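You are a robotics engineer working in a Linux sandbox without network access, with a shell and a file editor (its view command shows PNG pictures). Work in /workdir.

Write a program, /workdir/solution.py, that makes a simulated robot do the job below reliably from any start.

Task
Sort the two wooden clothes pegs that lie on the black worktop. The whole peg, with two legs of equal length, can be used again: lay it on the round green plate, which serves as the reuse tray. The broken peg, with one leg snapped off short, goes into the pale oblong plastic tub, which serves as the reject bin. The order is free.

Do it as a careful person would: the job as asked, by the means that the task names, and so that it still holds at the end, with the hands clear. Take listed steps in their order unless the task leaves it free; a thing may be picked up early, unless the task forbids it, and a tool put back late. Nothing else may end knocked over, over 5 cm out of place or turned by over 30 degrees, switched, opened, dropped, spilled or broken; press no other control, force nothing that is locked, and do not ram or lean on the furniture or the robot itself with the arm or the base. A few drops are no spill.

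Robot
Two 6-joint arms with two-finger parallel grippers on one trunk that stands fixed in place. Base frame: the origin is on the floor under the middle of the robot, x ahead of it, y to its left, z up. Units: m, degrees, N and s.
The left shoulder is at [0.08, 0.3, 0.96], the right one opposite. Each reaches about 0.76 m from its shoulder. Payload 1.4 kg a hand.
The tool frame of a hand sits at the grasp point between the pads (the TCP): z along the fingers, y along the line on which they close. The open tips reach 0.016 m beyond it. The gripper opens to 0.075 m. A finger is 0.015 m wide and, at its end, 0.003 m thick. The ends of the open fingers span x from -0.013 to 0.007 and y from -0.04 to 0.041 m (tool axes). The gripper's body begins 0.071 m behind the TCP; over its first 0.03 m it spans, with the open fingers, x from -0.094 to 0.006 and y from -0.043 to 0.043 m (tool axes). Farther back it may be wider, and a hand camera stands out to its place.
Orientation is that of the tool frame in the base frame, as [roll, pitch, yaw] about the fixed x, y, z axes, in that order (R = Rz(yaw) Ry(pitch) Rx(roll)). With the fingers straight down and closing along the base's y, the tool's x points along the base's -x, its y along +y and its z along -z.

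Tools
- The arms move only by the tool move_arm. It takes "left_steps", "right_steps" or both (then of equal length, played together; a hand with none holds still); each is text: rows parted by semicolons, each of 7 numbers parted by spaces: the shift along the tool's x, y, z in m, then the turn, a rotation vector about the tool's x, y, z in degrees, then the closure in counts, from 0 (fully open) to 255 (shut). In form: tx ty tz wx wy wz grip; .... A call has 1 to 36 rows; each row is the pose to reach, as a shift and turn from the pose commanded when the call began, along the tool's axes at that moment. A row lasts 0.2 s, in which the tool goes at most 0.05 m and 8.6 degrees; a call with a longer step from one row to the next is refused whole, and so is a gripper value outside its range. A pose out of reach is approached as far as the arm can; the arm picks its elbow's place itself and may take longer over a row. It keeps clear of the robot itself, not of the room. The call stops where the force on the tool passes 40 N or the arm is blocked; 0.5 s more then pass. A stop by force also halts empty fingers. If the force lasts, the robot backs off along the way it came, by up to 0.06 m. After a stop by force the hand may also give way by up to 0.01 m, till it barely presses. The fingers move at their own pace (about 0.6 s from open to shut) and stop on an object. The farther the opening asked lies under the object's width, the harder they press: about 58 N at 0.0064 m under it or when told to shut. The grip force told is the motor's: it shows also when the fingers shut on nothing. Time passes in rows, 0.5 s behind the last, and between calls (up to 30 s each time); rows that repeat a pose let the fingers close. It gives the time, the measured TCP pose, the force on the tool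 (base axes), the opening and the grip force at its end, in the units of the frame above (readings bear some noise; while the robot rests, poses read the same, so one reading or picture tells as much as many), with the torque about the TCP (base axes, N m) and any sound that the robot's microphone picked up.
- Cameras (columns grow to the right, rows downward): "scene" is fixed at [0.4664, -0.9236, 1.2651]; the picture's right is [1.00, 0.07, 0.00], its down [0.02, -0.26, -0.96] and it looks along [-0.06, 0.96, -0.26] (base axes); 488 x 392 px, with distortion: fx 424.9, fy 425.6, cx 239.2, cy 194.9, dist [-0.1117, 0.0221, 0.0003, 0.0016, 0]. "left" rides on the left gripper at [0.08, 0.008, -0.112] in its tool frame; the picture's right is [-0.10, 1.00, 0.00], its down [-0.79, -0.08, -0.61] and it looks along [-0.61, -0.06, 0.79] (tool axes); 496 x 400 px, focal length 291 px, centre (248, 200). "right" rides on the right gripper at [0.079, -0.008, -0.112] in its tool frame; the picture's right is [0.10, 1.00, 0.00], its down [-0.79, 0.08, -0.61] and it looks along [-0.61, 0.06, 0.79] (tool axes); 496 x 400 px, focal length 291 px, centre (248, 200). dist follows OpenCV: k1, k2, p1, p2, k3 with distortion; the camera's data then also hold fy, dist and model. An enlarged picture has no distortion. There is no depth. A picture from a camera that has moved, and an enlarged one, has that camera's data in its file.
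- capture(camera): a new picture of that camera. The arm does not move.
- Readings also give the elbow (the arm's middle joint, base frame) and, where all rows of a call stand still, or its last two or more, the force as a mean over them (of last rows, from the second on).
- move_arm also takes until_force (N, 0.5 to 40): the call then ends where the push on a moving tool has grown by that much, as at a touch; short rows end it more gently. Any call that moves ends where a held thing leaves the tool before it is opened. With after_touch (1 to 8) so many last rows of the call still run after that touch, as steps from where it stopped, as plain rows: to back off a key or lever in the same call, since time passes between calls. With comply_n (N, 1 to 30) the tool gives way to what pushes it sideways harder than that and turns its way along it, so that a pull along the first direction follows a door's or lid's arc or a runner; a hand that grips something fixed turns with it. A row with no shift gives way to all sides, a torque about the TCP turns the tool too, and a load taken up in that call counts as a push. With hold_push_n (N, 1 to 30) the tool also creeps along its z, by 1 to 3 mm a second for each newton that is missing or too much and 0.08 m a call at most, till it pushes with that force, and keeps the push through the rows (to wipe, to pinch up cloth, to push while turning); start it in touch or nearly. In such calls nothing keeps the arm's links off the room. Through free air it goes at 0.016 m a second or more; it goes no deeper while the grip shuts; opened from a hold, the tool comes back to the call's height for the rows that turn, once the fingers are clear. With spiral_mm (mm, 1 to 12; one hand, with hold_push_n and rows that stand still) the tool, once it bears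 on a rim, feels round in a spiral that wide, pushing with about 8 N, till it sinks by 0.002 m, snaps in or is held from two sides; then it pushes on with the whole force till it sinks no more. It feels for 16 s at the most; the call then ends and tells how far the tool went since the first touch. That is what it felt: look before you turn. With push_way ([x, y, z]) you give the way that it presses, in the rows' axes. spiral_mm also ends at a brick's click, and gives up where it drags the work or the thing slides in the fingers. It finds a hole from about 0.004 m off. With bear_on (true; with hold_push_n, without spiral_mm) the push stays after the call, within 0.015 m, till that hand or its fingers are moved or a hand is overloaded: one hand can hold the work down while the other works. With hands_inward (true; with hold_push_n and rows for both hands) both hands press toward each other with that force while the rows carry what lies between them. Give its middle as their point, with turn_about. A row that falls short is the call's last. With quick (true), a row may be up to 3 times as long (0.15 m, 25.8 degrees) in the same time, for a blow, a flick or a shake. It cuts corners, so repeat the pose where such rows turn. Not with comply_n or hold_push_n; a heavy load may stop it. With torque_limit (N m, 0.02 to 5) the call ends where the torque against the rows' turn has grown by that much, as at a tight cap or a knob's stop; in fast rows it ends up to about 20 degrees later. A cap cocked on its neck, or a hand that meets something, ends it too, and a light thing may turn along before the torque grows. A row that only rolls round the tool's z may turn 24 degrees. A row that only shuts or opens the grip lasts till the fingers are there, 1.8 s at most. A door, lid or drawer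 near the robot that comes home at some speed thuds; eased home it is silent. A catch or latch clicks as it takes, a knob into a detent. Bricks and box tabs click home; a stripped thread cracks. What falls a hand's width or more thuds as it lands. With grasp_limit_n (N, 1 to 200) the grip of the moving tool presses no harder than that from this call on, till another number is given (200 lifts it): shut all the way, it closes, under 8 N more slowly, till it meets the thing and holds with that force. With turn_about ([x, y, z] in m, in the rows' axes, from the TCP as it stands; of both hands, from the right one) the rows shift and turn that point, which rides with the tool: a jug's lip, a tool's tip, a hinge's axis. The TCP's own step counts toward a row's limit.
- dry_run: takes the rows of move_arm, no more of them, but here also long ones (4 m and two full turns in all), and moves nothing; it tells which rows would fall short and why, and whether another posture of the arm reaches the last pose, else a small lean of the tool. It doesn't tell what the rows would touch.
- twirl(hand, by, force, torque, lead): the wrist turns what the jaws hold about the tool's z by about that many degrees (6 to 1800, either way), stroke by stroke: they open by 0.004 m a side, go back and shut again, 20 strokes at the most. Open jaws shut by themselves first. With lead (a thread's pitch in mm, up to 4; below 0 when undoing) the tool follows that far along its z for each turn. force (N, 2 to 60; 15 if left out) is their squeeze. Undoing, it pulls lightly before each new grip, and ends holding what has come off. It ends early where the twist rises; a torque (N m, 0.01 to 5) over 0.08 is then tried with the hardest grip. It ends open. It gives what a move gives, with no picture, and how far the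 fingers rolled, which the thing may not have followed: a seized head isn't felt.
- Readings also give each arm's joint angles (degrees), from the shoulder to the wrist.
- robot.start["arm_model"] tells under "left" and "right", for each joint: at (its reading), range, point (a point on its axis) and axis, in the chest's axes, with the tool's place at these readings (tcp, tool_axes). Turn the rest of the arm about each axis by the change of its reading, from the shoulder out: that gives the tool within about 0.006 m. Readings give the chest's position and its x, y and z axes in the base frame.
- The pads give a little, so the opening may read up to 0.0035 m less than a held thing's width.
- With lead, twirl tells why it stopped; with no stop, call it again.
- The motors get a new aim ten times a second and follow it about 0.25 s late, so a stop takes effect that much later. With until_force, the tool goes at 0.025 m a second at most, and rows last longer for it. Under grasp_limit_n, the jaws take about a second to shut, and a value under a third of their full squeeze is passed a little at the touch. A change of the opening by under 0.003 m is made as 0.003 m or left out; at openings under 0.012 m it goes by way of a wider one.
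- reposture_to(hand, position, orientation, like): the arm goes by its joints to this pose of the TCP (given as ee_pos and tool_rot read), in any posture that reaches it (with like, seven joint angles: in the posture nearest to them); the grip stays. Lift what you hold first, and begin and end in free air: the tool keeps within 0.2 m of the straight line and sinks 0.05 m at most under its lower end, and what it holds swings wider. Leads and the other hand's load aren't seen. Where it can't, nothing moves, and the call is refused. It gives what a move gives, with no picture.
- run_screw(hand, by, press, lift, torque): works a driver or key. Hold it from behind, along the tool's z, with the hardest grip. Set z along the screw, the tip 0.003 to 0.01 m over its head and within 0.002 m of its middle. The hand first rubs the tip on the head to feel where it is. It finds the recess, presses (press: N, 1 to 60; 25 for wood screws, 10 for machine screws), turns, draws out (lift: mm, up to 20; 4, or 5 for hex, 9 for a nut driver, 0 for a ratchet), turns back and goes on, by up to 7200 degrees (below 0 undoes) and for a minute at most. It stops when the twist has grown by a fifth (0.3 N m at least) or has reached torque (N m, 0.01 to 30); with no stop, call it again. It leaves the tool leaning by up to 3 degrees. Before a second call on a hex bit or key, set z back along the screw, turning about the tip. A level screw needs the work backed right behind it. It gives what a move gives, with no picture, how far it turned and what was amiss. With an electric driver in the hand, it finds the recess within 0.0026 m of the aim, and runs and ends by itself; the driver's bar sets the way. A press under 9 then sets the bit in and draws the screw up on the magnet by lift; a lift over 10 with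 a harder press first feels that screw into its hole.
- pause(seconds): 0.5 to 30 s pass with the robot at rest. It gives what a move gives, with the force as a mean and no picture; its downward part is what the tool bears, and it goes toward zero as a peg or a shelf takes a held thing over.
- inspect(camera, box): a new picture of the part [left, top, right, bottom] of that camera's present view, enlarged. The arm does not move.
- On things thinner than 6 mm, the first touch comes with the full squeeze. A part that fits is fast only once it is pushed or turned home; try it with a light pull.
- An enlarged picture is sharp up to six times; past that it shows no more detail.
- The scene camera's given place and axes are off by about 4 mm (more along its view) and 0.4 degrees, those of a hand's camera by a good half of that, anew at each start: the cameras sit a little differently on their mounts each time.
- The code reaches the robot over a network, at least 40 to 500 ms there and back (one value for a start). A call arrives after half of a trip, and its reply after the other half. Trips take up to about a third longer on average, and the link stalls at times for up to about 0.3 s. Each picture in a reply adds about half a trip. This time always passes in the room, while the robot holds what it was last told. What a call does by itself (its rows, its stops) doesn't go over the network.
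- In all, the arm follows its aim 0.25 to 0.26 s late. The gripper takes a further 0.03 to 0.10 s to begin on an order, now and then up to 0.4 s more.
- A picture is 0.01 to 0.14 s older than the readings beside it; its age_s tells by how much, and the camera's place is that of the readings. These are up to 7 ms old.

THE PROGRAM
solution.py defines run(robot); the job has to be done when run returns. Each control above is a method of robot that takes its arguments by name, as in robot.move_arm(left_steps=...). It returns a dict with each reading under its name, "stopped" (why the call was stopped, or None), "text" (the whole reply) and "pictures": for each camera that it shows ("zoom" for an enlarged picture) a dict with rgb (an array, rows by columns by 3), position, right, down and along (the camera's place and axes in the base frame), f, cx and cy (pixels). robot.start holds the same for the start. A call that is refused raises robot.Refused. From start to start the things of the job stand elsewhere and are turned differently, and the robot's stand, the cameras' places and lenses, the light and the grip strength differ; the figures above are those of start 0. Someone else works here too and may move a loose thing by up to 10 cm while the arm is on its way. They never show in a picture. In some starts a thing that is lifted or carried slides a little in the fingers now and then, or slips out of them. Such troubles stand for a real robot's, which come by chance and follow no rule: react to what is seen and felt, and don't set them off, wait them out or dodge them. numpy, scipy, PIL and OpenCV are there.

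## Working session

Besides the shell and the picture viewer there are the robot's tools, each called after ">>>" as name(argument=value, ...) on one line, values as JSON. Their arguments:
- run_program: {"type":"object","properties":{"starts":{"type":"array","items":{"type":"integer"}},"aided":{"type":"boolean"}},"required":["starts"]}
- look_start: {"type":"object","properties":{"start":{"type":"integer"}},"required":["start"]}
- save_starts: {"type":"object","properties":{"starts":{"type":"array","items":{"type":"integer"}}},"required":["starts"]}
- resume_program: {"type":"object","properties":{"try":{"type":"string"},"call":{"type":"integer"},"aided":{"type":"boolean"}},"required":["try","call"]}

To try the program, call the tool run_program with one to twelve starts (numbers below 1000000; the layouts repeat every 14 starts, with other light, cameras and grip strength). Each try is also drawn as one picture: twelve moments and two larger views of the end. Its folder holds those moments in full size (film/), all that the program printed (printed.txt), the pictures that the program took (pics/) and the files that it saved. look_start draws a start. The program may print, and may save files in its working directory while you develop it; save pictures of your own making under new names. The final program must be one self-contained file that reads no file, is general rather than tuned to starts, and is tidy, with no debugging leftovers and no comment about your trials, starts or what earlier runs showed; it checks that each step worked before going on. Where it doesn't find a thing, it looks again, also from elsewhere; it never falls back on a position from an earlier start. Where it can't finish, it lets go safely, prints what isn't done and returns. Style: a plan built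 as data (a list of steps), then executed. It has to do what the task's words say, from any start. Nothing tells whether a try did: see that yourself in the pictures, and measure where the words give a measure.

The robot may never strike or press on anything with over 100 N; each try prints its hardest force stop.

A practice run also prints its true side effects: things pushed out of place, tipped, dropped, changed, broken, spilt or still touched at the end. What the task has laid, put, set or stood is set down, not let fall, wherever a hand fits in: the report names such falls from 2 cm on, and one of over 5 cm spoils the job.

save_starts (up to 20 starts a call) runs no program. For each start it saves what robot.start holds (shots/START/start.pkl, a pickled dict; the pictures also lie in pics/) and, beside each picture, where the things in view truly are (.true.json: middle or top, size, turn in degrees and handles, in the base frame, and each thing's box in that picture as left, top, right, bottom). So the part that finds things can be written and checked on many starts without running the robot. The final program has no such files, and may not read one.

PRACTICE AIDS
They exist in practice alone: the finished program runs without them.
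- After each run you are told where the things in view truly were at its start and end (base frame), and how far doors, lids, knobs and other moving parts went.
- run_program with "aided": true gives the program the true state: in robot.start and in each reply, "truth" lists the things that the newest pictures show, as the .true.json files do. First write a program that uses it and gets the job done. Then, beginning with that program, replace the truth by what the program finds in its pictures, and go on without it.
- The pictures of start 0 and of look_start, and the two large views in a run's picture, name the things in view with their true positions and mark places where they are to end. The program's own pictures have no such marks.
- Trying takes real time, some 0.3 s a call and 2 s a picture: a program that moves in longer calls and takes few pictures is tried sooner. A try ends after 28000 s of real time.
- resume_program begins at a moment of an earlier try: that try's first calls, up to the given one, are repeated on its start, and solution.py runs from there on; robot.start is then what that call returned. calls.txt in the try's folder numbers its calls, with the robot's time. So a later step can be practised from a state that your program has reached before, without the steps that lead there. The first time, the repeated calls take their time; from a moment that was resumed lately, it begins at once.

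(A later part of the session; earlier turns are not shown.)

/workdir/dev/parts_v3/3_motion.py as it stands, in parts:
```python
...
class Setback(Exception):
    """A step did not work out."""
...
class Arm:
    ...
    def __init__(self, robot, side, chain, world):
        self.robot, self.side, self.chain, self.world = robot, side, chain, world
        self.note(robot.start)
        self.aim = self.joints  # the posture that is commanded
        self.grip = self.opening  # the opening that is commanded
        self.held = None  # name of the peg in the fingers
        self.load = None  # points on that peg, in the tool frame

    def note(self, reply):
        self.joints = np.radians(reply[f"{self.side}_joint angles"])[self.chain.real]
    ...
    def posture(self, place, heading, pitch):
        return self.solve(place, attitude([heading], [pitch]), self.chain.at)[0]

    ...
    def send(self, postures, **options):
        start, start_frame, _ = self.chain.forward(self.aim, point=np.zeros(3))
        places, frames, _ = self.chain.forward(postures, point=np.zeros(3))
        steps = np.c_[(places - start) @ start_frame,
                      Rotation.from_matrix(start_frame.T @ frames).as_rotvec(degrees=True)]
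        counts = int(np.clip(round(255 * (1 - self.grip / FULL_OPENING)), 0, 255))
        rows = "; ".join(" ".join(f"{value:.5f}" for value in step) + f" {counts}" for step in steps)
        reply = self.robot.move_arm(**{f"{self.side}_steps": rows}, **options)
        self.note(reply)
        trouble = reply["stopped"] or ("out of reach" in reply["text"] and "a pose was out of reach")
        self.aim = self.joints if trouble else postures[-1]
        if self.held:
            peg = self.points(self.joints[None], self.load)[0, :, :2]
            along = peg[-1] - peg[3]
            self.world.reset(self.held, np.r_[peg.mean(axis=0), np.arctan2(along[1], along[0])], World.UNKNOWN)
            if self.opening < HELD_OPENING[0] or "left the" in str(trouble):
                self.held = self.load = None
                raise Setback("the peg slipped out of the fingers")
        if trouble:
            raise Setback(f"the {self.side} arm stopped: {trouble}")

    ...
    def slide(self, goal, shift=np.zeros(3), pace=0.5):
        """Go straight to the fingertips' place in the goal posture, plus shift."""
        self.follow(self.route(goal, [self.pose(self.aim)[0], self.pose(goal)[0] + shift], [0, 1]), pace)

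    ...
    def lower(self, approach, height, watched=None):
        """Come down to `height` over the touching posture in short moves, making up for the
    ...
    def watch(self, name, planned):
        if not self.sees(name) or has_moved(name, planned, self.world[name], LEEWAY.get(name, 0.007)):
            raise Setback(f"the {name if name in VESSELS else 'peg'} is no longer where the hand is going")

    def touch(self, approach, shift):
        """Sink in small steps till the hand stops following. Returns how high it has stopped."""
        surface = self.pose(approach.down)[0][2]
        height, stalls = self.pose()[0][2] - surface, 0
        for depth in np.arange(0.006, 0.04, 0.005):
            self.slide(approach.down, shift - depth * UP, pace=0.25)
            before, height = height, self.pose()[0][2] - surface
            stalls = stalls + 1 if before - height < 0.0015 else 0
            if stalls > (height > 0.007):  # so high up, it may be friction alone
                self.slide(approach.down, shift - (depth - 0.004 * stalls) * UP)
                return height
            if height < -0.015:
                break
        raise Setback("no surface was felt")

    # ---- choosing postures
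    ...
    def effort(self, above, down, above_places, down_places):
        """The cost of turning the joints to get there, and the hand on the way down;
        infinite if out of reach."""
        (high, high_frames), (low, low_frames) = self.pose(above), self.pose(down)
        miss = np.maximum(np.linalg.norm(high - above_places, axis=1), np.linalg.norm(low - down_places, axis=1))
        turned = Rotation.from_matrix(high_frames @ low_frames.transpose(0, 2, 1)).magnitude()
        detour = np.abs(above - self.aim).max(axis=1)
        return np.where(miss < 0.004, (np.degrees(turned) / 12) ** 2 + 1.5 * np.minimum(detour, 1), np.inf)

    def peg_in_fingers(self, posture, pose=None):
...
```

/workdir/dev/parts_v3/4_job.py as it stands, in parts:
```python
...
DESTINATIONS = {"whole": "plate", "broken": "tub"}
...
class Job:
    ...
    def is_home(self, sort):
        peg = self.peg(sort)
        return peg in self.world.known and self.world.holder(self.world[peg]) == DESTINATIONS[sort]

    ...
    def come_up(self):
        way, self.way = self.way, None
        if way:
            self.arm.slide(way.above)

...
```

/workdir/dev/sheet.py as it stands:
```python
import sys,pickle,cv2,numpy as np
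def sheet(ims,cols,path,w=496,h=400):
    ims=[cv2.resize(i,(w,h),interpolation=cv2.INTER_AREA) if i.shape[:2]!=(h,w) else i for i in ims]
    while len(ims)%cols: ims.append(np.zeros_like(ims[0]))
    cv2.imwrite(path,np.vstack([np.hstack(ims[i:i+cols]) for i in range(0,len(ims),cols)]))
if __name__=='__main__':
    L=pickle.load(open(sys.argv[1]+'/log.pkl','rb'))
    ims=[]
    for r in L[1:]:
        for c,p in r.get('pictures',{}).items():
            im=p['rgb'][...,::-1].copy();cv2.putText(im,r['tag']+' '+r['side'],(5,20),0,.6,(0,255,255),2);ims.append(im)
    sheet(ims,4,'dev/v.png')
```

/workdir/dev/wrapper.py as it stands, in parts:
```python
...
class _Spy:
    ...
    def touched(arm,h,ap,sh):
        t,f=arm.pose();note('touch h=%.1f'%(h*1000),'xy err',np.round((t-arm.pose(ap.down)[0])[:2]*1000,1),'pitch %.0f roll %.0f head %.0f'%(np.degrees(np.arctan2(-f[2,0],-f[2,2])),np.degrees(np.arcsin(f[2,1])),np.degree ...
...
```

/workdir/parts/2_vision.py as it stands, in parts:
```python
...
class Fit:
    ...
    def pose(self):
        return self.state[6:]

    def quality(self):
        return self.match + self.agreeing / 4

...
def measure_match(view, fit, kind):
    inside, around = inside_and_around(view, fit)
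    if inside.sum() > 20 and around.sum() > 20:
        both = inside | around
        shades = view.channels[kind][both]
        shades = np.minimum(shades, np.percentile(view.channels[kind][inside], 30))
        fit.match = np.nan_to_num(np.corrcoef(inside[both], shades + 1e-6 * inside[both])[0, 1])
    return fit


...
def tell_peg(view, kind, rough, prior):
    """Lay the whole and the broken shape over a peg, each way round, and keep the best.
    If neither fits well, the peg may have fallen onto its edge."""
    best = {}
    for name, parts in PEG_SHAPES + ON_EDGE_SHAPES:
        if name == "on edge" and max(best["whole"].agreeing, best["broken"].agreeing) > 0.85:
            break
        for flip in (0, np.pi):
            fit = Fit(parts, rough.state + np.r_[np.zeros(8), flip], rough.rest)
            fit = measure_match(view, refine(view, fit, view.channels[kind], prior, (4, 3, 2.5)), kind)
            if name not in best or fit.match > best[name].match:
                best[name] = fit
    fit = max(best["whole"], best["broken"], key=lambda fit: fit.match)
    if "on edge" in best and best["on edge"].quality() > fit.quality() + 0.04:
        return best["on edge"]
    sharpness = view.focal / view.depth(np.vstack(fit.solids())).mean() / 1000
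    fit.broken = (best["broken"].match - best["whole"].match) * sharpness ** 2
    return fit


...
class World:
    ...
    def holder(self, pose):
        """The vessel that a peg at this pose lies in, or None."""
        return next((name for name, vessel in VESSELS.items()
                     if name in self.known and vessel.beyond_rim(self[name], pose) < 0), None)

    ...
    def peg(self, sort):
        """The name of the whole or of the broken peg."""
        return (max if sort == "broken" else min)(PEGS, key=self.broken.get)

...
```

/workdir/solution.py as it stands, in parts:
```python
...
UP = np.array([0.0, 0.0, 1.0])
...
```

```bash
cd /workdir && cat parts/4_job.py
```

```text
# ---------------------------------------------------------------- the job

DESTINATIONS = {"whole": "plate", "broken": "tub"}
MAX_SETBACKS = 10  # for each peg

# Where the left hand looks from: fingertips, heading and pitch. The right one mirrors it.
REST = ((0.25, 0.31, 1.11), -3, 27)
INWARD = ((0.26, 0.16, 1.11), -15, 27)
NEAR_LOOKOUTS = [((0.31, 0.20, 1.03), -20, 8), ((0.26, 0.42, 1.09), 12, 24)]
FAR_LOOKOUTS = [((0.42, 0.10, 1.05), -20, 24), ((0.44, 0.32, 1.05), -10, 24), ((0.33, 0.36, 1.03), 10, 8)]


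class Job:
    """The steps that a plan is made of. Each checks its result and raises Setback if it is bad."""

    def __init__(self, robot):
        chains = {side: Chain(robot.start, side) for side in SIDES}
        self.world = World(chains)
        self.arms = [Arm(robot, side, chains[side], self.world) for side in SIDES]
        self.arm = self.arms[0]  # the one at work
        self.source = None  # the way down to where the held peg was taken
        self.way = None  # the way down that the working hand is on
        self.names = {}  # sort -> name of the peg, once one has been told from close by
        self.sorted = set()

    # ---- helpers

    def peg(self, sort):
        return self.names.get(sort) or self.world.peg(sort)

    def is_home(self, sort):
        peg = self.peg(sort)
        return peg in self.world.known and self.world.holder(self.world[peg]) == DESTINATIONS[sort]

    def look_from(self, arm, lookout):
        (x, y, z), heading, pitch = lookout
        sign = SIDES[arm.side]
        arm.grip = 0.0
        arm.travel(arm.posture(np.array([x, sign * y, z]), np.radians(sign * heading), np.radians(pitch)))
        return arm.look()

    def rest(self, arm):
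        if np.linalg.norm(arm.pose()[0] - np.multiply(REST[0], [1, SIDES[arm.side], 1])) > 0.04:
            self.look_from(arm, REST)

    def lookouts_over_tub(self, arm):
        """Lookouts that between them show the tub's floor."""
        (x, y, _), sign = self.world["tub"], SIDES[arm.side]
        if "tub" not in self.world.known or sign * y < -0.05:
            return []
        bearing = sign * np.degrees(arm.bearing(self.world["tub"]))
        return [((x, sign * y, WORKTOP + 0.1), bearing + swing, 8) for swing in (0, 55, -55)]

    def search(self, names):
        """Look from one place after another, with the free hands, till all are seen afresh."""
        missing = set(names)
        side = np.mean([self.world[name][1] for name in names])
        arms = sorted((arm for arm in self.arms if not arm.held), key=lambda arm: -SIDES[arm.side] * side)
        rounds = [lambda arm: [REST, INWARD], lambda arm: NEAR_LOOKOUTS]
        if len(arms) == len(self.arms):
            rounds.append(lambda arm: FAR_LOOKOUTS)
            binned = any(name in PEGS and self.world.holder(self.world[name]) == "tub" for name in names)
            rounds.insert(0 if binned else len(rounds), self.lookouts_over_tub)
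        for lookouts in rounds:
            for arm in arms:
                for lookout in lookouts(arm):
                    if missing:
                        missing -= set(self.look_from(arm, lookout))
                self.rest(arm)
        for name in missing:
            self.world.forget(name)
        return not missing

    def hover(self, sort):
        """Bring the open fingers over the peg, following it if it has been moved."""
        arm, peg, vessel = self.arm, self.peg(sort), DESTINATIONS[sort]
        grasp = arm.plan_grasp(peg, vessel)
        for _ in range(5):
            if not grasp:
                raise Setback(f"the {sort} peg is out of reach")
            pose, reached = self.world[peg], grasp
            arm.grip = grasp.opening
            arm.travel(grasp.above)
            if not arm.sees(peg):
                raise Setback(f"the {sort} peg is not where it was seen")
            if self.peg(sort) != peg:
                raise Setback(f"seen from close by, this is not the {sort} peg")
            grasp = arm.plan_grasp(peg, vessel)
            if grasp and not has_moved(peg, pose, self.world[peg], 0.012) and grasp.is_like(reached):
                arm.grip = grasp.opening
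                return grasp
        raise Setback(f"the {sort} peg does not stay in one place")

    def plan_laying(self, sort):
        laying = self.arm.plan_laying(DESTINATIONS[sort], self.arm.load)
        if not laying:
            raise Setback(f"the {DESTINATIONS[sort]} is out of reach")
        return laying

    def come_up(self):
        way, self.way = self.way, None
        if way:
            self.arm.slide(way.above)

    def let_go(self):
        self.arm.held = self.arm.load = None
        self.arm.set_grip(RELEASE_OPENING)
        self.come_up()

    def put_back(self):
        """Set a held peg down where it was taken."""
        arm = self.arm
        if arm.held:
            arm.travel(self.source.above)
            self.way = self.source
            try:
                arm.touch(self.source, arm.lower(self.source, 0.012))
            finally:
                self.let_go()

    # ---- steps

    def survey(self):
        """Raise the hands, and look over the worktop with each."""
        for arm in self.arms:
            height = arm.pose()[0][2]
            if height < WORKTOP + 0.04:
                arm.slide(arm.aim, np.array([-0.015, 0, WORKTOP + 0.08 - height]), pace=0.7)
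        for arm in sorted(self.arms, key=lambda arm: arm is not self.arm):
            self.look_from(arm, INWARD)
            self.look_from(arm, REST)

    def find(self, sort):
        """Make sure that the peg and its vessel are known."""
        wanted = {self.peg(sort), DESTINATIONS[sort]} if self.names else {*PEGS, *VESSELS}
        if wanted - self.world.known:
            self.search(wanted - self.world.known)
        for name in (self.peg(sort), DESTINATIONS[sort]):
            if name not in self.world.known:
                raise Setback(f"the {name if name in VESSELS else sort + ' peg'} was not found")

    def pick(self, sort):
        """Take the peg with the arm that best reaches both it and its vessel."""
        peg, vessel = self.peg(sort), DESTINATIONS[sort]
        costs = {}
        for arm in self.arms:
            grasp = arm.plan_grasp(peg, vessel)
            laying = grasp and arm.plan_laying(vessel, arm.peg_in_fingers(grasp.down))
            if laying:
                costs[arm] = grasp.cost + laying.cost
        if not costs:
            raise Setback(f"no arm reaches both the {sort} peg and the {vessel}")
        arm = self.arm = min(costs, key=costs.get)
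        for other in self.arms:
            if other is not arm:
                self.rest(other)

        grasp = self.way = self.hover(sort)
        if arm.touch(grasp, arm.lower(grasp, 0.014, peg)) > 0.011:
            raise Setback("the fingers came down on something")
        arm.set_grip(0.0, grasp_limit_n=GRIP_FORCE)
        if not HELD_OPENING[0] < arm.opening < HELD_OPENING[1]:
            arm.set_grip(grasp.opening)
            raise Setback(f"the fingers did not close on the {sort} peg")
        self.names = {other: name for other in DESTINATIONS for name in PEGS if (other == sort) == (name == peg)}
        self.source = grasp
        arm.held, arm.load = peg, arm.peg_in_fingers(arm.joints, self.world[peg])
        if self.world.holder(self.world[peg]) != "tub":
            self.way = None
            arm.slide(grasp.down, 0.025 * UP)
        self.come_up()

    def carry(self, sort):
        """Bring the peg to just short of its vessel, from where all of that is in view."""
        arm, vessel = self.arm, DESTINATIONS[sort]
        for _ in range(4):
            pose, laying = self.world[vessel], self.plan_laying(sort)
            tip, frame = arm.pose(laying.above)
            back = frame[:, 0] * [1, 1, 0] / np.linalg.norm(frame[:2, 0])
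            arm.travel(arm.solve(tip + 0.055 * back, frame[None], laying.above)[0])
            if not arm.sees(vessel):
                if not self.search([vessel]):
                    raise Setback(f"the {vessel} was not found")
            elif not has_moved(vessel, pose, self.world[vessel], 0.025):
                return
        raise Setback(f"the {vessel} could not be seen from close by")

    def lay(self, sort):
        """Set the peg down on the vessel's floor, and let go."""
        arm, vessel = self.arm, DESTINATIONS[sort]
        pose, reached = self.world[vessel], self.plan_laying(sort)
        arm.travel(reached.above)
        arm.watch(vessel, pose)
        pose, laying = self.world[vessel], self.plan_laying(sort)
        if not laying.is_like(reached):
            arm.travel(laying.above)
        self.way = laying
        shift = arm.lower(laying, 0.012 if laying.touches else 0.0, vessel)
        if laying.touches and arm.touch(laying, shift) > 0.016:
            raise Setback(f"the {sort} peg stopped above the {vessel}'s floor")
        arm.watch(vessel, pose)
        self.let_go()

    def confirm(self, sort):
        """See that the peg lies in its vessel."""
        arm, peg = self.arm, self.peg(sort)
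        arm.grip = 0.06
        arm.slide(arm.aim, 0.015 * UP)
        if not arm.sees(peg):
            self.search([peg])
        self.check(sort)

    def check(self, sort):
        self.sorted.discard(sort)
        if not self.is_home(sort):
            raise Setback(f"the {sort} peg was not seen in the {DESTINATIONS[sort]}")
        self.sorted.add(sort)

    def recover(self, sort):
        """After a setback: get the hand clear, and look again for what is not in it."""
        arm, vessel = self.arm, DESTINATIONS[sort]
        self.come_up()
        if arm.held and not (vessel in self.world.known and arm.plan_laying(vessel, arm.load)):
            self.put_back()
        if not arm.held:
            self.search([self.peg(sort), vessel])

    def give_up(self):
        self.come_up()
        self.put_back()

    def withdraw(self):
        """Take both hands away from the things."""
        self.come_up()
        for arm in self.arms:
            self.rest(arm)

    def is_needless(self, action, sort=None):
        """Whether a step would redo what has already been reached."""
        if action in ("find", "pick") and self.arm.held:
            return True
        return action in ("pick", "carry", "lay") and not self.arm.held and self.is_home(sort)


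def sorting_steps(sort):
    return [(action, sort) for action in ("find", "pick", "carry", "lay", "confirm")]


def run(robot):
    job = Job(robot)
    plan = [("survey",), *sorting_steps("whole"), *sorting_steps("broken"),
            ("survey",), ("check", "whole"), ("check", "broken"), ("withdraw",)]
    setbacks = dict.fromkeys(DESTINATIONS, 0)
    while plan:
        action, *subject = plan.pop(0)
        try:
            if not job.is_needless(action, *subject):
                getattr(job, action)(*subject)
        except (Setback, robot.Refused) as trouble:
            print(f"{action}: {trouble}")
            for sort in subject:
                setbacks[sort] += 1
                plan = [step for step in plan if step not in sorting_steps(sort)]
                again = setbacks[sort] <= MAX_SETBACKS
                plan = ([("recover", sort), *sorting_steps(sort)] if again else [("give_up",)]) + plan
    for sort, vessel in DESTINATIONS.items():
        print(f"The {sort} peg is in the {vessel}." if sort in job.sorted
              else f"Not done: the {sort} peg is not known to be in the {vessel}.")
```

```bash
cd /workdir && cat dev/wrapper.py dev/stage_drop.py dev/build.sh; cat dev/replay.py dev/stats.py dev/binned.py
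```

```text
# ===== development logging (not part of the final program) =====
import pickle as _pk, traceback as _tb
_run = run
class _Spy:
    def __init__(s, r): s.r=r; s.log=[r.start]; s.start=r.start; s.Refused=r.Refused; s.t=0
    def __getattr__(s, n):
        def call(**k):
            rep=getattr(s.r,n)(**k); s.t=rep.get('time',s.t)
            s.log.append({**rep,'call':n,'args':k})
            if rep.get('stopped'): print('STOPPED',len(s.log)-1,rep['stopped'])
            return rep
        return call
def run(robot):
    spy=_Spy(robot); notes=[]
    def note(*a): notes.append('%3d %5.1f '%(len(spy.log)-1,spy.t)+' '.join(str(x) for x in a))
    def wrapm(cls,name,after):
        f=getattr(cls,name)
        def g(self,*a,**k):
            try: r=f(self,*a,**k)
            except Exception as e: note('!!',name,repr(e)); raise
            after(self,r,*a,**k); return r
        setattr(cls,name,g)
    def looked(arm,seen,*a,**k):
        spy.log[-1].update(side=arm.side,joints=arm.joints,opening=arm.opening,load=arm.load,held=arm.held,world=_before[0],tag=str(len(spy.log)-1))
        note('look',arm.side[0],np.round(arm.pose()[0],3),*['%s(%.3f,%.3f,%.0f|%.0f %.0f %.0f s%.0f%s)'%(n[:2],*arm.world[n][:2],np.degrees(arm.world[n][2]),f.visible*100,f.agreeing*100,f.match*100,f.strain,' b%.2f'%f.broken if n in PEGS else '') for n,f in seen.items()])
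    _before=[None]; _look=Arm.look
    def look(arm,*a,**k):
        _before[0]=_pk.dumps({k:v for k,v in arm.world.__dict__.items()}); return _look(arm,*a,**k)
    Arm.look=look
    wrapm(Arm,'look',looked)
    def touched(arm,h,ap,sh):
        t,f=arm.pose();note('touch h=%.1f'%(h*1000),'xy err',np.round((t-arm.pose(ap.down)[0])[:2]*1000,1),'pitch %.0f roll %.0f head %.0f'%(np.degrees(np.arctan2(-f[2,0],-f[2,2])),np.degrees(np.arcsin(f[2,1])),np.degrees(np.arctan2(-f[0,1],f[1,1]))),'cost %.1f'%ap.cost,'F',spy.log[-2].get(arm.side+'_ft_force'))
    wrapm(Arm,'touch',touched)
    wrapm(Arm,'set_grip',lambda arm,r,o,**k:note('grip',o,'->',arm.opening))
    for n in ('survey','find','pick','carry','lay','confirm','recover','withdraw','give_up'):
        wrapm(Job,n,lambda j,r,*a,n=n:note('done',n,*a,j.arm.side))
    try: _run(spy)
    finally:
        _pk.dump(spy.log,open('log.pkl','wb')); open('notes.txt','w').write('\n'.join(notes)+'\n')


# ===== practice only: stage one drop per peg, to exercise the recovery =====
_send=Arm.send; _st={}
def _drop_send(self,postures,**o):
    if not _st: _st.update(rng=np.random.default_rng(int(self.robot.start['pictures']['scene']['rgb'].sum())),n={},at={})
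    if self.held and not o:
        h=self.held; _st['n'][h]=_st['n'].get(h,0)+1
        if _st['n'][h]==_st['at'].setdefault(h,int(_st['rng'].choice([2,2,2,3,3]))):
            k=max(1,int(len(postures)*_st['rng'].uniform(.25,.8))); _send(self,postures[:k]); keep=self.held; self.held=None
            self.grip=0.03; _send(self,postures[k-1:k+3]); self.grip=0.0; self.held=keep
            print('STAGED DROP at',np.round(self.pose()[0],3))
            return _send(self,np.tile(self.aim,(4,1)))
    return _send(self,postures,**o)
Arm.send=_drop_send
cd /workdir; cat parts/[1-4]_*.py > solution.py; [ "$1" = clean ] || cat dev/wrapper.py >> solution.py
import sys,time,pickle,glob,os;sys.path.insert(0,'/workdir/dev')
os.environ['OMP_NUM_THREADS']='1';os.environ['OPENBLAS_NUM_THREADS']='1'
exec(open('/workdir/parts/1_geometry.py').read()+open('/workdir/parts/2_vision.py').read())
cv2.setNumThreads(1)
from sheet import sheet
NAMES={'side plate':'plate','empty food tub':'tub','wooden clothes peg':'whole','broken clothes peg':'broken'}
def draw(view,pic,seen,label):
    im=pic['rgb'][...,::-1].copy()
    for n,f in seen.items():
        for q in view.project(outline(view,f)[0],f.state[:6]): cv2.circle(im,(int(q[0]+.5),int(q[1]+.5)),1,(255,0,255),-1)
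    cv2.putText(im,label,(5,390),0,.6,(0,255,255),2);return im
def replay(run,upto=10**9):
    L=pickle.load(open('/workdir/runs/'+run+'/log.pkl','rb'));ch={s:Chain(L[0],s) for s in SIDES};W=World(ch);T={};out=[];lastheld=None
    for i,r in enumerate(L[:upto+1]):
        for t in r.get('truth',[]):
            if t['name'] in NAMES and 'centre' in t: T[NAMES[t['name']]]=np.r_[t['centre'][:2],np.radians(t['yaw']),t['centre'][2]]
        if 'joints' not in r: continue
        side=r['side'];pic=r['pictures'][side];t0=time.process_time()
        held=None
        if r['held']:
            tip=ch[side].forward(r['joints'],W[side])[0]
            held=lastheld or W.peg('whole' if 'whole' in T and np.linalg.norm(T['whole'][:2]-tip[:2])<.03 else 'broken')
            W.reset(held,np.r_[tip[:2],0],World.UNKNOWN)
        if lastheld and not held:
            k='whole' if lastheld==W.peg('whole') else 'broken'
            W.reset(lastheld,T[k][:3]+[.004,-.003,.04],[.01,.01,.2])
        lastheld=held
        view,J=hand_view(pic,ch[side],r['joints'],W[side],r['opening'],r['load'])
        seen=W.observe(view,side,J,held);o=[];rec={}
        for n,f in seen.items():
            k=n if n in VESSELS else min([k for k in ('whole','broken') if k in T] or [None],key=lambda k:np.linalg.norm(T[k][:2]-W[n][:2]) if k else 0)
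            d=W[n]-T[k][:3] if k in T else W[n]
            rec[n]=(k,d,f.visible,f.agreeing,f.match,f.strain,f.broken)
            o.append('%s%s(%.0f,%.0f,%s|%.0f %.0f %.0f s%.0f%s)'%((k or 'pe')[:2],'' if n in VESSELS else n[0],d[0]*1e3,d[1]*1e3,'' if n=='plate' else '%.0f'%np.degrees(wrap(d[2],np.pi)),f.visible*100,f.agreeing*100,f.match*100,f.strain,'' if n in VESSELS else ' b%.2f'%f.broken))
        out.append(dict(run=run,i=i,text='%3d %s%s %.1fs '%(i,side[0],'H' if held else ' ',time.process_time()-t0)+' '.join(o),im=draw(view,pic,seen,run.replace('start','')+' %d'%i),rec=rec,T=dict(T),tip=view.pivot,held=held))
    return out
def job(a):
    run,_,n=a.partition(':');return replay(run,int(n or 10**9))
if __name__=='__main__':
    from multiprocessing import Pool
    q='-q' in sys.argv;A=[a for a in sys.argv[1:] if a!='-q']
    R=Pool(min(len(A),os.cpu_count())).map(job,A,1);pickle.dump(R,open('/workdir/dev/ims.pkl','wb'))
    if not q:
      for o in R:
        print(o[0]['run'])
        for x in o: print(x['text'])
import pickle,numpy as np
R=pickle.load(open('/workdir/dev/ims.pkl','rb'))
good={};bad=[]
for o in R:
  for x in o:
    for n,(k,d,vis,ag,ma,st,br) in x['rec'].items():
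        if k not in x['T']: continue
        wrong=np.linalg.norm(d[:2])>.04 or (n!='plate' and abs((d[2]+np.pi/2)%np.pi-np.pi/2)>.25)
        if wrong: bad.append('%s %d %s d(%.0f,%.0f,%.0f) v%.0f a%.0f m%.0f s%.0f'%(x['run'],x['i'],n,d[0]*1e3,d[1]*1e3,np.degrees((d[2]+np.pi/2)%np.pi-np.pi/2),vis*100,ag*100,ma*100,st))
        else: good.setdefault(k+('' if k in('plate','tub') or x['T'][k][3]<.917 else '_in'),[]).append((np.linalg.norm(d[:2])*1e3,vis*100,ag*100,ma*100,st,br*100))
for k,v in good.items():
    print(k,len(v),'err/vis/agree/match/strain/broken pct 0,5,50,95,100:',*[np.round(np.percentile(c,[0,5,50,95,100])).astype(int) for c in np.array(v).T])
print(len(bad));print('\n'.join(bad[:45]))
import pickle
for o in pickle.load(open('/workdir/dev/ims.pkl','rb')):
    print(o[0]['run'],' '.join('%d:%s'%(x['i'],''.join('m%.0f/a%.0f/v%.0f'%(v[4]*100,v[3]*100,v[2]*100) for v in x['rec'].values() if v[0]=='broken') or ('-' if 'tub' in x['rec'] else '.')) for x in o if 'broken' in x['T'] and .917<x['T']['broken'][3]<.925 and not x['held']))
```

```bash
cd /workdir && export OMP_NUM_THREADS=1 OPENBLAS_NUM_THREADS=1 && sh dev/build.sh && time (python dev/replay.py -q 012_start14 012_start15 012_start16 012_start17 012_start18 012_start19 012_start20 > /tmp/r1.txt & python dev/replay.py -q 013_start11 013_start21 013_start22 013_start23 013_start24 013_start25 > /tmp/r2.txt; wait); wc /tmp/r1.txt /tmp/r2.txt; head -c 3000 /tmp/r1.txt
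```

```text
0 0 0 /tmp/r1.txt
0 0 0 /tmp/r2.txt
0 0 0 total
real	1m10.200s
user	2m12.200s
sys	0m0.865s
```

```bash
cd /workdir && export OMP_NUM_THREADS=1 OPENBLAS_NUM_THREADS=1 && time python dev/replay.py -q 012_start14 012_start15 012_start16 012_start17 012_start18 012_start19 012_start20 013_start11 013_start21 013_start22 013_start23 013_start24 013_start25 009_start7 009_start8 009_start9 009_start10 009_start12 009_start13 008_start1 008_start2 008_start3 008_start4 008_start5 008_start6 && python dev/stats.py && python dev/binned.py
python - <<'E'
import pickle,numpy as np
for o in pickle.load(open('/workdir/dev/ims.pkl','rb')):
    s={'whole':[],'broken':[]}
    for x in o:
        if x['held']: break
        for n,v in x['rec'].items():
            if v[0] in s and 'peg' in n: s[v[0]].append(v[6])
    print(o[0]['run'],{k:(len(v),round(sum(v),2),int(sum(np.array(v)==0))) for k,v in s.items()})
E
```

```text
plate 743 err/vis/agree/match/strain/broken pct 0,5,50,95,100: [ 0  1  4 11 20] [ 17  27  74 100 100] [ 51  97 100 100 100] [42 87 95 97 98] [ 0  0  0  3 12] [0 0 0 0 0]
tub 627 err/vis/agree/match/strain/broken pct 0,5,50,95,100: [ 0  2  4 10 22] [ 20  30  77 100 100] [ 77  94 100 100 100] [77 89 93 96 98] [0 0 0 2 6] [0 0 0 0 0]
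whole 147 err/vis/agree/match/strain/broken pct 0,5,50,95,100: [ 0  2  5 12 23] [ 61  82 100 100 100] [ 70  79  98 100 100] [81 85 92 95 96] [0 0 0 1 3] [-43 -37 -14   0   0]
broken 145 err/vis/agree/match/strain/broken pct 0,5,50,95,100: [ 1  2  5 15 18] [ 67 100 100 100 100] [ 66  82  97 100 100] [65 81 92 95 95] [0 0 0 1 2] [  1   5  22  81 129]
whole_in 354 err/vis/agree/match/strain/broken pct 0,5,50,95,100: [ 0  1  4 14 19] [ 61  88 100 100 100] [ 52  61  88 100 100] [66 74 85 92 94] [0 0 0 0 0] [-25  -9  -2   2  11]
broken_in 26 err/vis/agree/match/strain/broken pct 0,5,50,95,100: [ 0  1  4  7 16] [ 40  43  81 100 100] [ 73  82  93  99 100] [78 79 87 91 91] [0 0 0 0 0] [14 16 36 53 59]
12
008_start1 109 second peg d(97,-36,-1) v100 a50 m100 s0
008_start1 114 second peg d(106,-35,-12) v100 a48 m100 s0
008_start1 126 second peg d(81,-48,3) v100 a47 m100 s0
008_start1 145 second peg d(98,-38,2) v100 a48 m100 s0
008_start1 150 second peg d(97,-43,-8) v100 a46 m100 s0
008_start1 162 second peg d(86,-43,7) v100 a56 m75 s0
008_start1 171 second peg d(99,-36,5) v100 a62 m100 s0
008_start1 188 second peg d(94,-35,8) v100 a54 m100 s0
008_start1 195 second peg d(93,-34,10) v100 a51 m100 s0
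008_start5 106 second peg d(69,-41,70) v100 a52 m100 s0
008_start5 170 second peg d(73,-41,70) v100 a48 m100 s0
008_start5 458 second peg d(74,-41,70) v100 a50 m100 s0
012_start14 75:m91/a95/v91 77:- 79:- 81:- 83:.
012_start15 68:m85/a93/v82 70:- 72:- 74:- 76:.
012_start16 72:m85/a100/v50 74:- 76:- 78:. 80:.
012_start17 68:m88/a98/v72 70:- 72:- 74:. 76:.
012_start18 65:m91/a95/v100 67:- 69:- 71:. 73:.
012_start19 71:m89/a93/v88 73:- 75:- 77:. 79:.
012_start20 72:m90/a97/v75 74:- 76:- 78:. 80:.
013_start11 67:m87/a98/v41 69:- 71:- 73:. 75:.
013_start21 69:m81/a73/v79 71:- 73:- 75:- 77:.
013_start22 69:m87/a89/v87 71:- 73:- 75:- 77:.
013_start23 66:m87/a97/v78 68:- 70:- 72:. 74:.
013_start24 69:m84/a92/v93 71:- 73:- 75:. 77:.
013_start25 64:m85/a96/v40 66:- 68:- 70:. 72:.
009_start7 67:m78/a80/v93 69:- 71:- 73:- 75:-
009_start8 68:m87/a90/v83 70:- 72:- 74:- 76:.
009_start9 65:m87/a98/v72 67:- 69:- 71:. 73:.
009_start10 66:m82/a92/v93 68:- 70:- 72:. 74:.
009_start12 68:m78/a91/v77 70:- 72:- 74:- 76:. 78:- 80:. 82:- 84:- 86:- 88:- 90:. 92:. 94:- 96:- 98:- 100:- 102:- 104:- 106:.
009_start13 72:m88/a85/v96 74:- 76:- 78:- 80:.
008_start1 66:m85/a99/v78 68:- 70:- 73:. 75:. 78:- 80:- 82:- 84:- 86:- 89:- 91:. 93:- 95:. 97:. 100:- 102:- 105:. 107:- 109:m100/a50/v100 112:- 114:m100/a48/v100 117:. 119:- 121:- 124:- 126:m100/a47/v100 129:. 131:- 133:- 136:- 138:- 141:. 143:- 145:m100/a48/v100 148:- 150:m100/a46/v100 153:. 155:- 158:- 160:- 162:m75/a56/v100 164:- 167:. 169:- 171:m100/a62/v100 174:- 176:- 179:. 181:- 183:- 186:- 188:m100/a54/v100 191:. 193:- 195:m100/a51/v100 198:- 200:-
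008_start2 59:m83/a96/v48 61:- 63:- 66:. 68:- 71:. 73:- 75:- 77:- 79:- 82:- 84:. 86:- 88:- 90:. 93:- 95:. 97:- 99:- 101:. 103:- 105:- 107:- 110:. 112:- 115:. 117:- 119:- 121:. 123:- 125:- 127:. 129:- 131:- 134:. 136:- 139:- 141:. 143:- 145:- 147:. 149:- 151:-
008_start3 68:m87/a97/v66 70:- 72:- 75:. 77:. 80:- 82:- 84:- 86:- 88:- 91:- 93:. 95:- 97:. 99:. 102:- 104:. 106:- 108:- 110:. 112:- 114:- 116:. 118:- 120:- 122:. 124:- 126:- 128:. 130:- 132:- 134:. 136:- 138:- 140:. 142:- 144:-
008_start4 59:m90/a92/v100 61:- 63:- 66:. 68:- 71:- 73:- 75:. 77:m91/a92/v68 79:- 82:- 84:. 86:- 88:. 90:. 93:- 95:. 97:- 99:- 101:. 103:- 105:- 107:. 109:- 111:- 113:. 115:- 117:- 119:. 121:- 123:- 125:. 127:- 129:- 131:. 133:- 135:-
008_start5 88:m91/a89/v100 90:- 92:- 95:. 97:. 100:- 102:- 104:- 106:m100/a52/v100 108:- 111:. 113:. 115:- 117:. 119:. 122:- 124:- 127:. 129:. 132:- 134:- 136:- 138:- 140:- 143:. 145:. 147:- 149:. 151:. 154:- 156:- 159:. 161:. 164:- 166:- 168:- 170:m100/a48/v100 172:- 175:. 177:. 179:- 181:. 183:. 186:- 188:- 191:. 193:. 196:- 198:- 200:- 202:- 204:- 207:. 209:. 211:- 213:. 215:. 218:- 220:- 223:. 225:. 228:- 230:- 232:- 234:- 236:- 239:. 241:. 243:- 245:. 247:. 250:- 252:- 255:. 257:. 260:- 262:- 264:- 266:- 268:- 271:. 273:. 275:- 277:. 279:. 282:- 284:- 287:. 289:. 292:- 294:- 296:- 298:- 300:- 303:. 305:. 307:- 309:. 311:. 314:- 316:- 319:. 321:. 324:- 326:- 328:- 330:- 332:- 335:. 337:. 339:- 341:. 343:. 346:- 348:- 351:. 353:. 356:- 358:- 360:- 362:- 364:- 367:. 369:. 371:- 373:. 375:. 378:- 380:- 383:. 385:. 388:- 390:- 392:- 394:- 396:- 399:. 401:. 403:- 405:. 407:. 410:- 412:- 415:. 417:. 420:- 422:- 424:- 426:- 428:- 431:. 433:. 435:- 437:. 439:. 442:- 444:- 447:. 449:. 452:- 454:- 456:- 458:m100/a50/v100 460:- 463:. 465:. 467:- 469:. 471:. 474:- 476:-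 479:. 481:. 484:- 486:- 488:- 490:- 492:- 495:. 497:. 499:- 501:. 503:. 506:- 508:- 511:. 513:. 516:- 518:- 520:- 522:- 524:- 527:. 529:. 531:- 533:. 535:.
008_start6 61:m89/a93/v100 63:- 65:- 68:. 70:. 73:- 75:- 77:- 79:- 81:- 84:. 86:. 88:- 90:. 92:. 95:- 97:. 99:- 101:- 103:. 105:- 107:- 109:- 112:. 114:. 117:. 119:- 121:- 123:. 125:- 127:- 130:. 132:. 135:- 137:. 139:- 141:- 143:- 146:. 148:. 151:. 153:- 155:- 157:. 159:- 161:-
012_start14 {'whole': (6, np.float64(-0.78), 0), 'broken': (1, np.float64(0.08), 0)}
012_start15 {'whole': (6, np.float64(-0.68), 1), 'broken': (3, np.float64(0.21), 0)}
012_start16 {'whole': (6, np.float64(-1.08), 0), 'broken': (3, np.float64(0.1), 0)}
012_start17 {'whole': (5, np.float64(-0.8), 2), 'broken': (3, np.float64(0.18), 0)}
012_start18 {'whole': (6, np.float64(-0.86), 0), 'broken': (1, np.float64(0.05), 0)}
012_start19 {'whole': (8, np.float64(-1.65), 0), 'broken': (3, np.float64(0.22), 0)}
012_start20 {'whole': (6, np.float64(-0.74), 0), 'broken': (3, np.float64(0.3), 0)}
013_start11 {'whole': (6, np.float64(-0.91), 0), 'broken': (2, np.float64(0.25), 0)}
013_start21 {'whole': (6, np.float64(-0.93), 0), 'broken': (2, np.float64(0.34), 0)}
013_start22 {'whole': (6, np.float64(-1.15), 0), 'broken': (3, np.float64(0.3), 0)}
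013_start23 {'whole': (6, np.float64(-0.68), 1), 'broken': (3, np.float64(0.25), 0)}
013_start24 {'whole': (5, np.float64(-0.64), 1), 'broken': (3, np.float64(0.24), 0)}
013_start25 {'whole': (6, np.float64(-1.03), 1), 'broken': (2, np.float64(0.28), 0)}
009_start7 {'whole': (6, np.float64(-0.94), 0), 'broken': (2, np.float64(0.37), 0)}
009_start8 {'whole': (6, np.float64(-1.1), 0), 'broken': (3, np.float64(0.33), 0)}
009_start9 {'whole': (6, np.float64(-0.61), 1), 'broken': (3, np.float64(0.25), 0)}
009_start10 {'whole': (5, np.float64(-0.77), 1), 'broken': (3, np.float64(0.28), 0)}
009_start12 {'whole': (7, np.float64(-1.2), 0), 'broken': (3, np.float64(0.32), 0)}
009_start13 {'whole': (7, np.float64(-1.19), 0), 'broken': (3, np.float64(0.22), 0)}
008_start1 {'whole': (7, np.float64(-0.71), 1), 'broken': (2, np.float64(0.16), 0)}
008_start2 {'whole': (4, np.float64(-0.79), 0), 'broken': (3, np.float64(0.14), 0)}
008_start3 {'whole': (6, np.float64(-0.59), 2), 'broken': (3, np.float64(0.16), 0)}
008_start4 {'whole': (5, np.float64(-0.64), 0), 'broken': (1, np.float64(0.05), 0)}
008_start5 {'whole': (5, np.float64(-0.88), 0), 'broken': (3, np.float64(0.23), 0)}
008_start6 {'whole': (5, np.float64(-0.63), 0), 'broken': (3, np.float64(0.32), 0)}
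real	3m44.367s
user	6m27.747s
sys	0m2.641s
```

```bash
cd /workdir && export OMP_NUM_THREADS=1 OPENBLAS_NUM_THREADS=1 && python - <<'E'
p='parts/2_vision.py';s=open(p).read()
old="""        fit.match = np.nan_to_num(np.corrcoef(inside[both], shades + 1e-6 * inside[both])[0, 1])
"""
new="""        spread = np.cov(inside[both], shades)
        fit.match = spread[0, 1] / np.sqrt(spread[0, 0] * (spread[1, 1] + 0.002))
"""
assert old in s
open(p,'w').write(s.replace(old,new))
E
python - <<'E'
import pickle,numpy as np
for o in pickle.load(open('/workdir/dev/ims.pkl','rb')):
    for x in o:
        if x['held']: break
        for n,v in x['rec'].items():
            if 'peg' in n and v[6]==0: print(o[0]['run'],x['i'],v[0],np.round(v[1][:2]*1000),np.round(v[2:6],2),np.round(x['tip'],3))
E
time python dev/replay.py -q 008_start1 008_start5:200 014_start27 014_start28 && python dev/stats.py
```

```text
012_start15 8 whole [-1.  2.] [1.   0.99 0.92 0.06] [ 0.259 -0.16   1.108]
012_start17 4 whole [-7.  5.] [1.   0.96 0.93 0.12] [0.259 0.16  1.109]
012_start17 6 whole [-7.  2.] [0.71 0.97 0.94 0.01] [0.251 0.311 1.112]
013_start23 4 whole [-14.   1.] [1.   0.99 0.93 0.07] [0.249 0.309 1.11 ]
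013_start24 6 whole [-2.  0.] [1.   0.99 0.92 0.24] [ 0.258 -0.162  1.108]
013_start25 4 whole [-7.  1.] [1.   1.   0.93 0.19] [0.252 0.31  1.111]
009_start9 4 whole [-5. -0.] [1.   1.   0.94 0.01] [0.25  0.309 1.112]
009_start10 6 whole [-2.  3.] [1.   0.99 0.94 0.15] [ 0.257 -0.161  1.109]
008_start1 8 whole [ 7. -5.] [1.   0.97 0.92 0.32] [ 0.258 -0.161  1.109]
008_start3 4 whole [0. 2.] [1.   0.99 0.91 0.  ] [0.259 0.162 1.109]
008_start3 18 whole [-4. -5.] [0.88 0.99 0.9  0.02] [0.252 0.309 1.112]
plate 146 err/vis/agree/match/strain/broken pct 0,5,50,95,100: [ 0  1  4  9 19] [ 23  33  76 100 100] [ 92  98 100 100 100] [79 80 95 97 97] [ 0  0  0  1 12] [0 0 0 0 0]
tub 196 err/vis/agree/match/strain/broken pct 0,5,50,95,100: [ 2  2  4  8 22] [ 17  41  80 100 100] [ 86  90  99 100 100] [85 86 92 96 97] [0 0 0 2 4] [0 0 0 0 0]
whole 25 err/vis/agree/match/strain/broken pct 0,5,50,95,100: [0 1 6 8 9] [100 100 100 100 100] [ 73  81  98 100 100] [87 88 92 95 96] [0 0 1 1 2] [-39 -29 -12  -3   0]
broken 79 err/vis/agree/match/strain/broken pct 0,5,50,95,100: [ 1  1  8 11 15] [ 91  98 100 100 100] [ 76  82  94 100 100] [69 72 87 94 95] [0 0 0 0 1] [  2   7  57  86 110]
whole_in 83 err/vis/agree/match/strain/broken pct 0,5,50,95,100: [ 1  1  3 14 16] [ 64  87 100 100 100] [ 54  61  76  99 100] [67 75 84 92 93] [0 0 0 0 0] [-19  -6  -1   3   9]
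broken_in 31 err/vis/agree/match/strain/broken pct 0,5,50,95,100: [1 2 4 6 7] [ 78  89 100 100 100] [73 74 83 98 99] [85 89 94 94 94] [0 0 0 0 0] [ 0  0  0 15 47]
0

real	0m59.340s
user	1m49.421s
sys	0m0.620s
```

```bash
cd /workdir && cp -r parts dev/parts_v4 && python - <<'E'
def sub(p,*pairs):
    s=open(p).read()
    for old,new in pairs:
        assert s.count(old)==1,(p,old,s.count(old))
        s=s.replace(old,new)
    open(p,'w').write(s)

sub('parts/2_vision.py',
("""    fit = max(best["whole"], best["broken"], key=lambda fit: fit.match)
    if "on edge" in best and best["on edge"].quality() > fit.quality() + 0.04:
        return best["on edge"]
    sharpness""","""    fit = max(best["whole"], best["broken"], key=lambda fit: fit.match)
    if "on edge" in best and best["on edge"].quality() > fit.quality() + 0.04:
        fit = best["on edge"]
    sharpness"""))

sub('parts/3_motion.py',
("""        self.load = None  # points on that peg, in the tool frame
""","""        self.load = None  # points on that peg, in the tool frame
        self.failures = []  # touching postures that did not work out
"""),
('''"left the" in str(trouble)''','''"left the tool" in str(trouble)'''),
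("""    def touch(self, approach, shift):
        \"\"\"Sink in small steps till the hand stops following. Returns how high it has stopped.\"\"\"
""","""    def touch(self, approach, shift, lowest=-0.015):
        \"\"\"Sink in small steps till the hand stops following, or is `lowest` over the touching
        posture. Returns how high it has stopped.\"\"\"
"""),
("""                self.slide(approach.down, shift - (depth - 0.004 * stalls) * UP)
                return height
            if height < -0.015:
                break
        raise Setback("no surface was felt")
""","""                self.slide(approach.down, shift - (depth - 0.004 * stalls) * UP)
                break
            if height < lowest:
                break
        return height
"""),
("""        \"\"\"The cost of turning the joints to get there, and the hand on the way down;
        infinite if out of reach.\"\"\"""","""        \"\"\"The cost of turning the joints to get there and the hand on the way down, and of
        trying again what has failed; infinite if out of reach.\"\"\""""),
("""        return np.where(miss < 0.004, (np.degrees(turned) / 12) ** 2 + 1.5 * np.minimum(detour, 1), np.inf)
""","""        cost = (np.degrees(turned) / 12) ** 2 + 1.5 * np.minimum(detour, 1)
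        for failure in self.failures:
            same_place = np.linalg.norm(low - self.pose(failure)[0], axis=1) < 0.02
            cost += 5 * same_place * np.exp(-(np.abs(down - failure).max(axis=1) / 0.25) ** 2)
        return np.where(miss < 0.004, cost, np.inf)
"""))

sub('parts/4_job.py',
("""MAX_SETBACKS = 10  # for each peg
""","""MAX_SETBACKS = 10  # for each peg; a vain search counts for more
RETAKES = 3  # tries at taking up a peg that has fallen into its own vessel, to lay it properly
"""),
("""        self.sorted = set()
""","""        self.retakes = dict.fromkeys(DESTINATIONS, 0)
        self.sorted = set()
"""),
("""        peg, vessel = self.peg(sort), DESTINATIONS[sort]
        costs = {}
""","""        peg, vessel = self.peg(sort), DESTINATIONS[sort]
        self.retakes[sort] -= 1
        costs = {}
"""),
("""        if arm.touch(grasp, arm.lower(grasp, 0.014, peg)) > 0.011:
            raise Setback("the fingers came down on something")
""","""        shift, holder = arm.lower(grasp, 0.014, peg), self.world.holder(self.world[peg])
        # A plate gives way under a push on its rim, so that is not felt for.
        if arm.touch(grasp, shift, -0.002 if holder == "plate" else -0.015) > 0.011:
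            raise Setback("the fingers came down on something")
"""),
("""        self.source = grasp
""","""        self.source, self.retakes[sort] = grasp, RETAKES
"""),
("""        if self.world.holder(self.world[peg]) != "tub":
            self.way = None
""","""        if holder != "tub":
            self.way = None
"""),
("""        if laying.touches and arm.touch(laying, shift) > 0.016:
            raise Setback(f"the {sort} peg stopped above the {vessel}'s floor")
        arm.watch(vessel, pose)
""","""        if laying.touches and abs(arm.touch(laying, shift)) > 0.015:
            raise Setback(f"the {vessel}'s floor was not felt where it should be")
        arm.watch(vessel, pose)
        self.retakes[sort] = 0
"""),
("""        arm, vessel = self.arm, DESTINATIONS[sort]
        self.come_up()
        if arm.held and not""","""        arm, vessel = self.arm, DESTINATIONS[sort]
        if self.way:
            arm.failures.append(self.way.down)
        self.come_up()
        if arm.held and not"""),
("""        if action in ("find", "pick") and self.arm.held:
            return True
        return action in ("pick", "carry", "lay") and not self.arm.held and self.is_home(sort)
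""","""        if self.arm.held:
            return action in ("find", "pick")
        if action == "pick":
            return self.is_home(sort) and self.retakes[sort] <= 0
        return action in ("carry", "lay")
"""),
("""                setbacks[sort] += 1
""","""                setbacks[sort] += 4 if action == "find" else 1
"""))
sub('dev/wrapper.py',("def touched(arm,h,ap,sh):","def touched(arm,h,ap,sh,lo=None):"))
E
sh dev/build.sh && cat dev/stage_drop.py >> solution.py && python -c "import ast;ast.parse(open('solution.py').read())"
```

```text
(no output)
```

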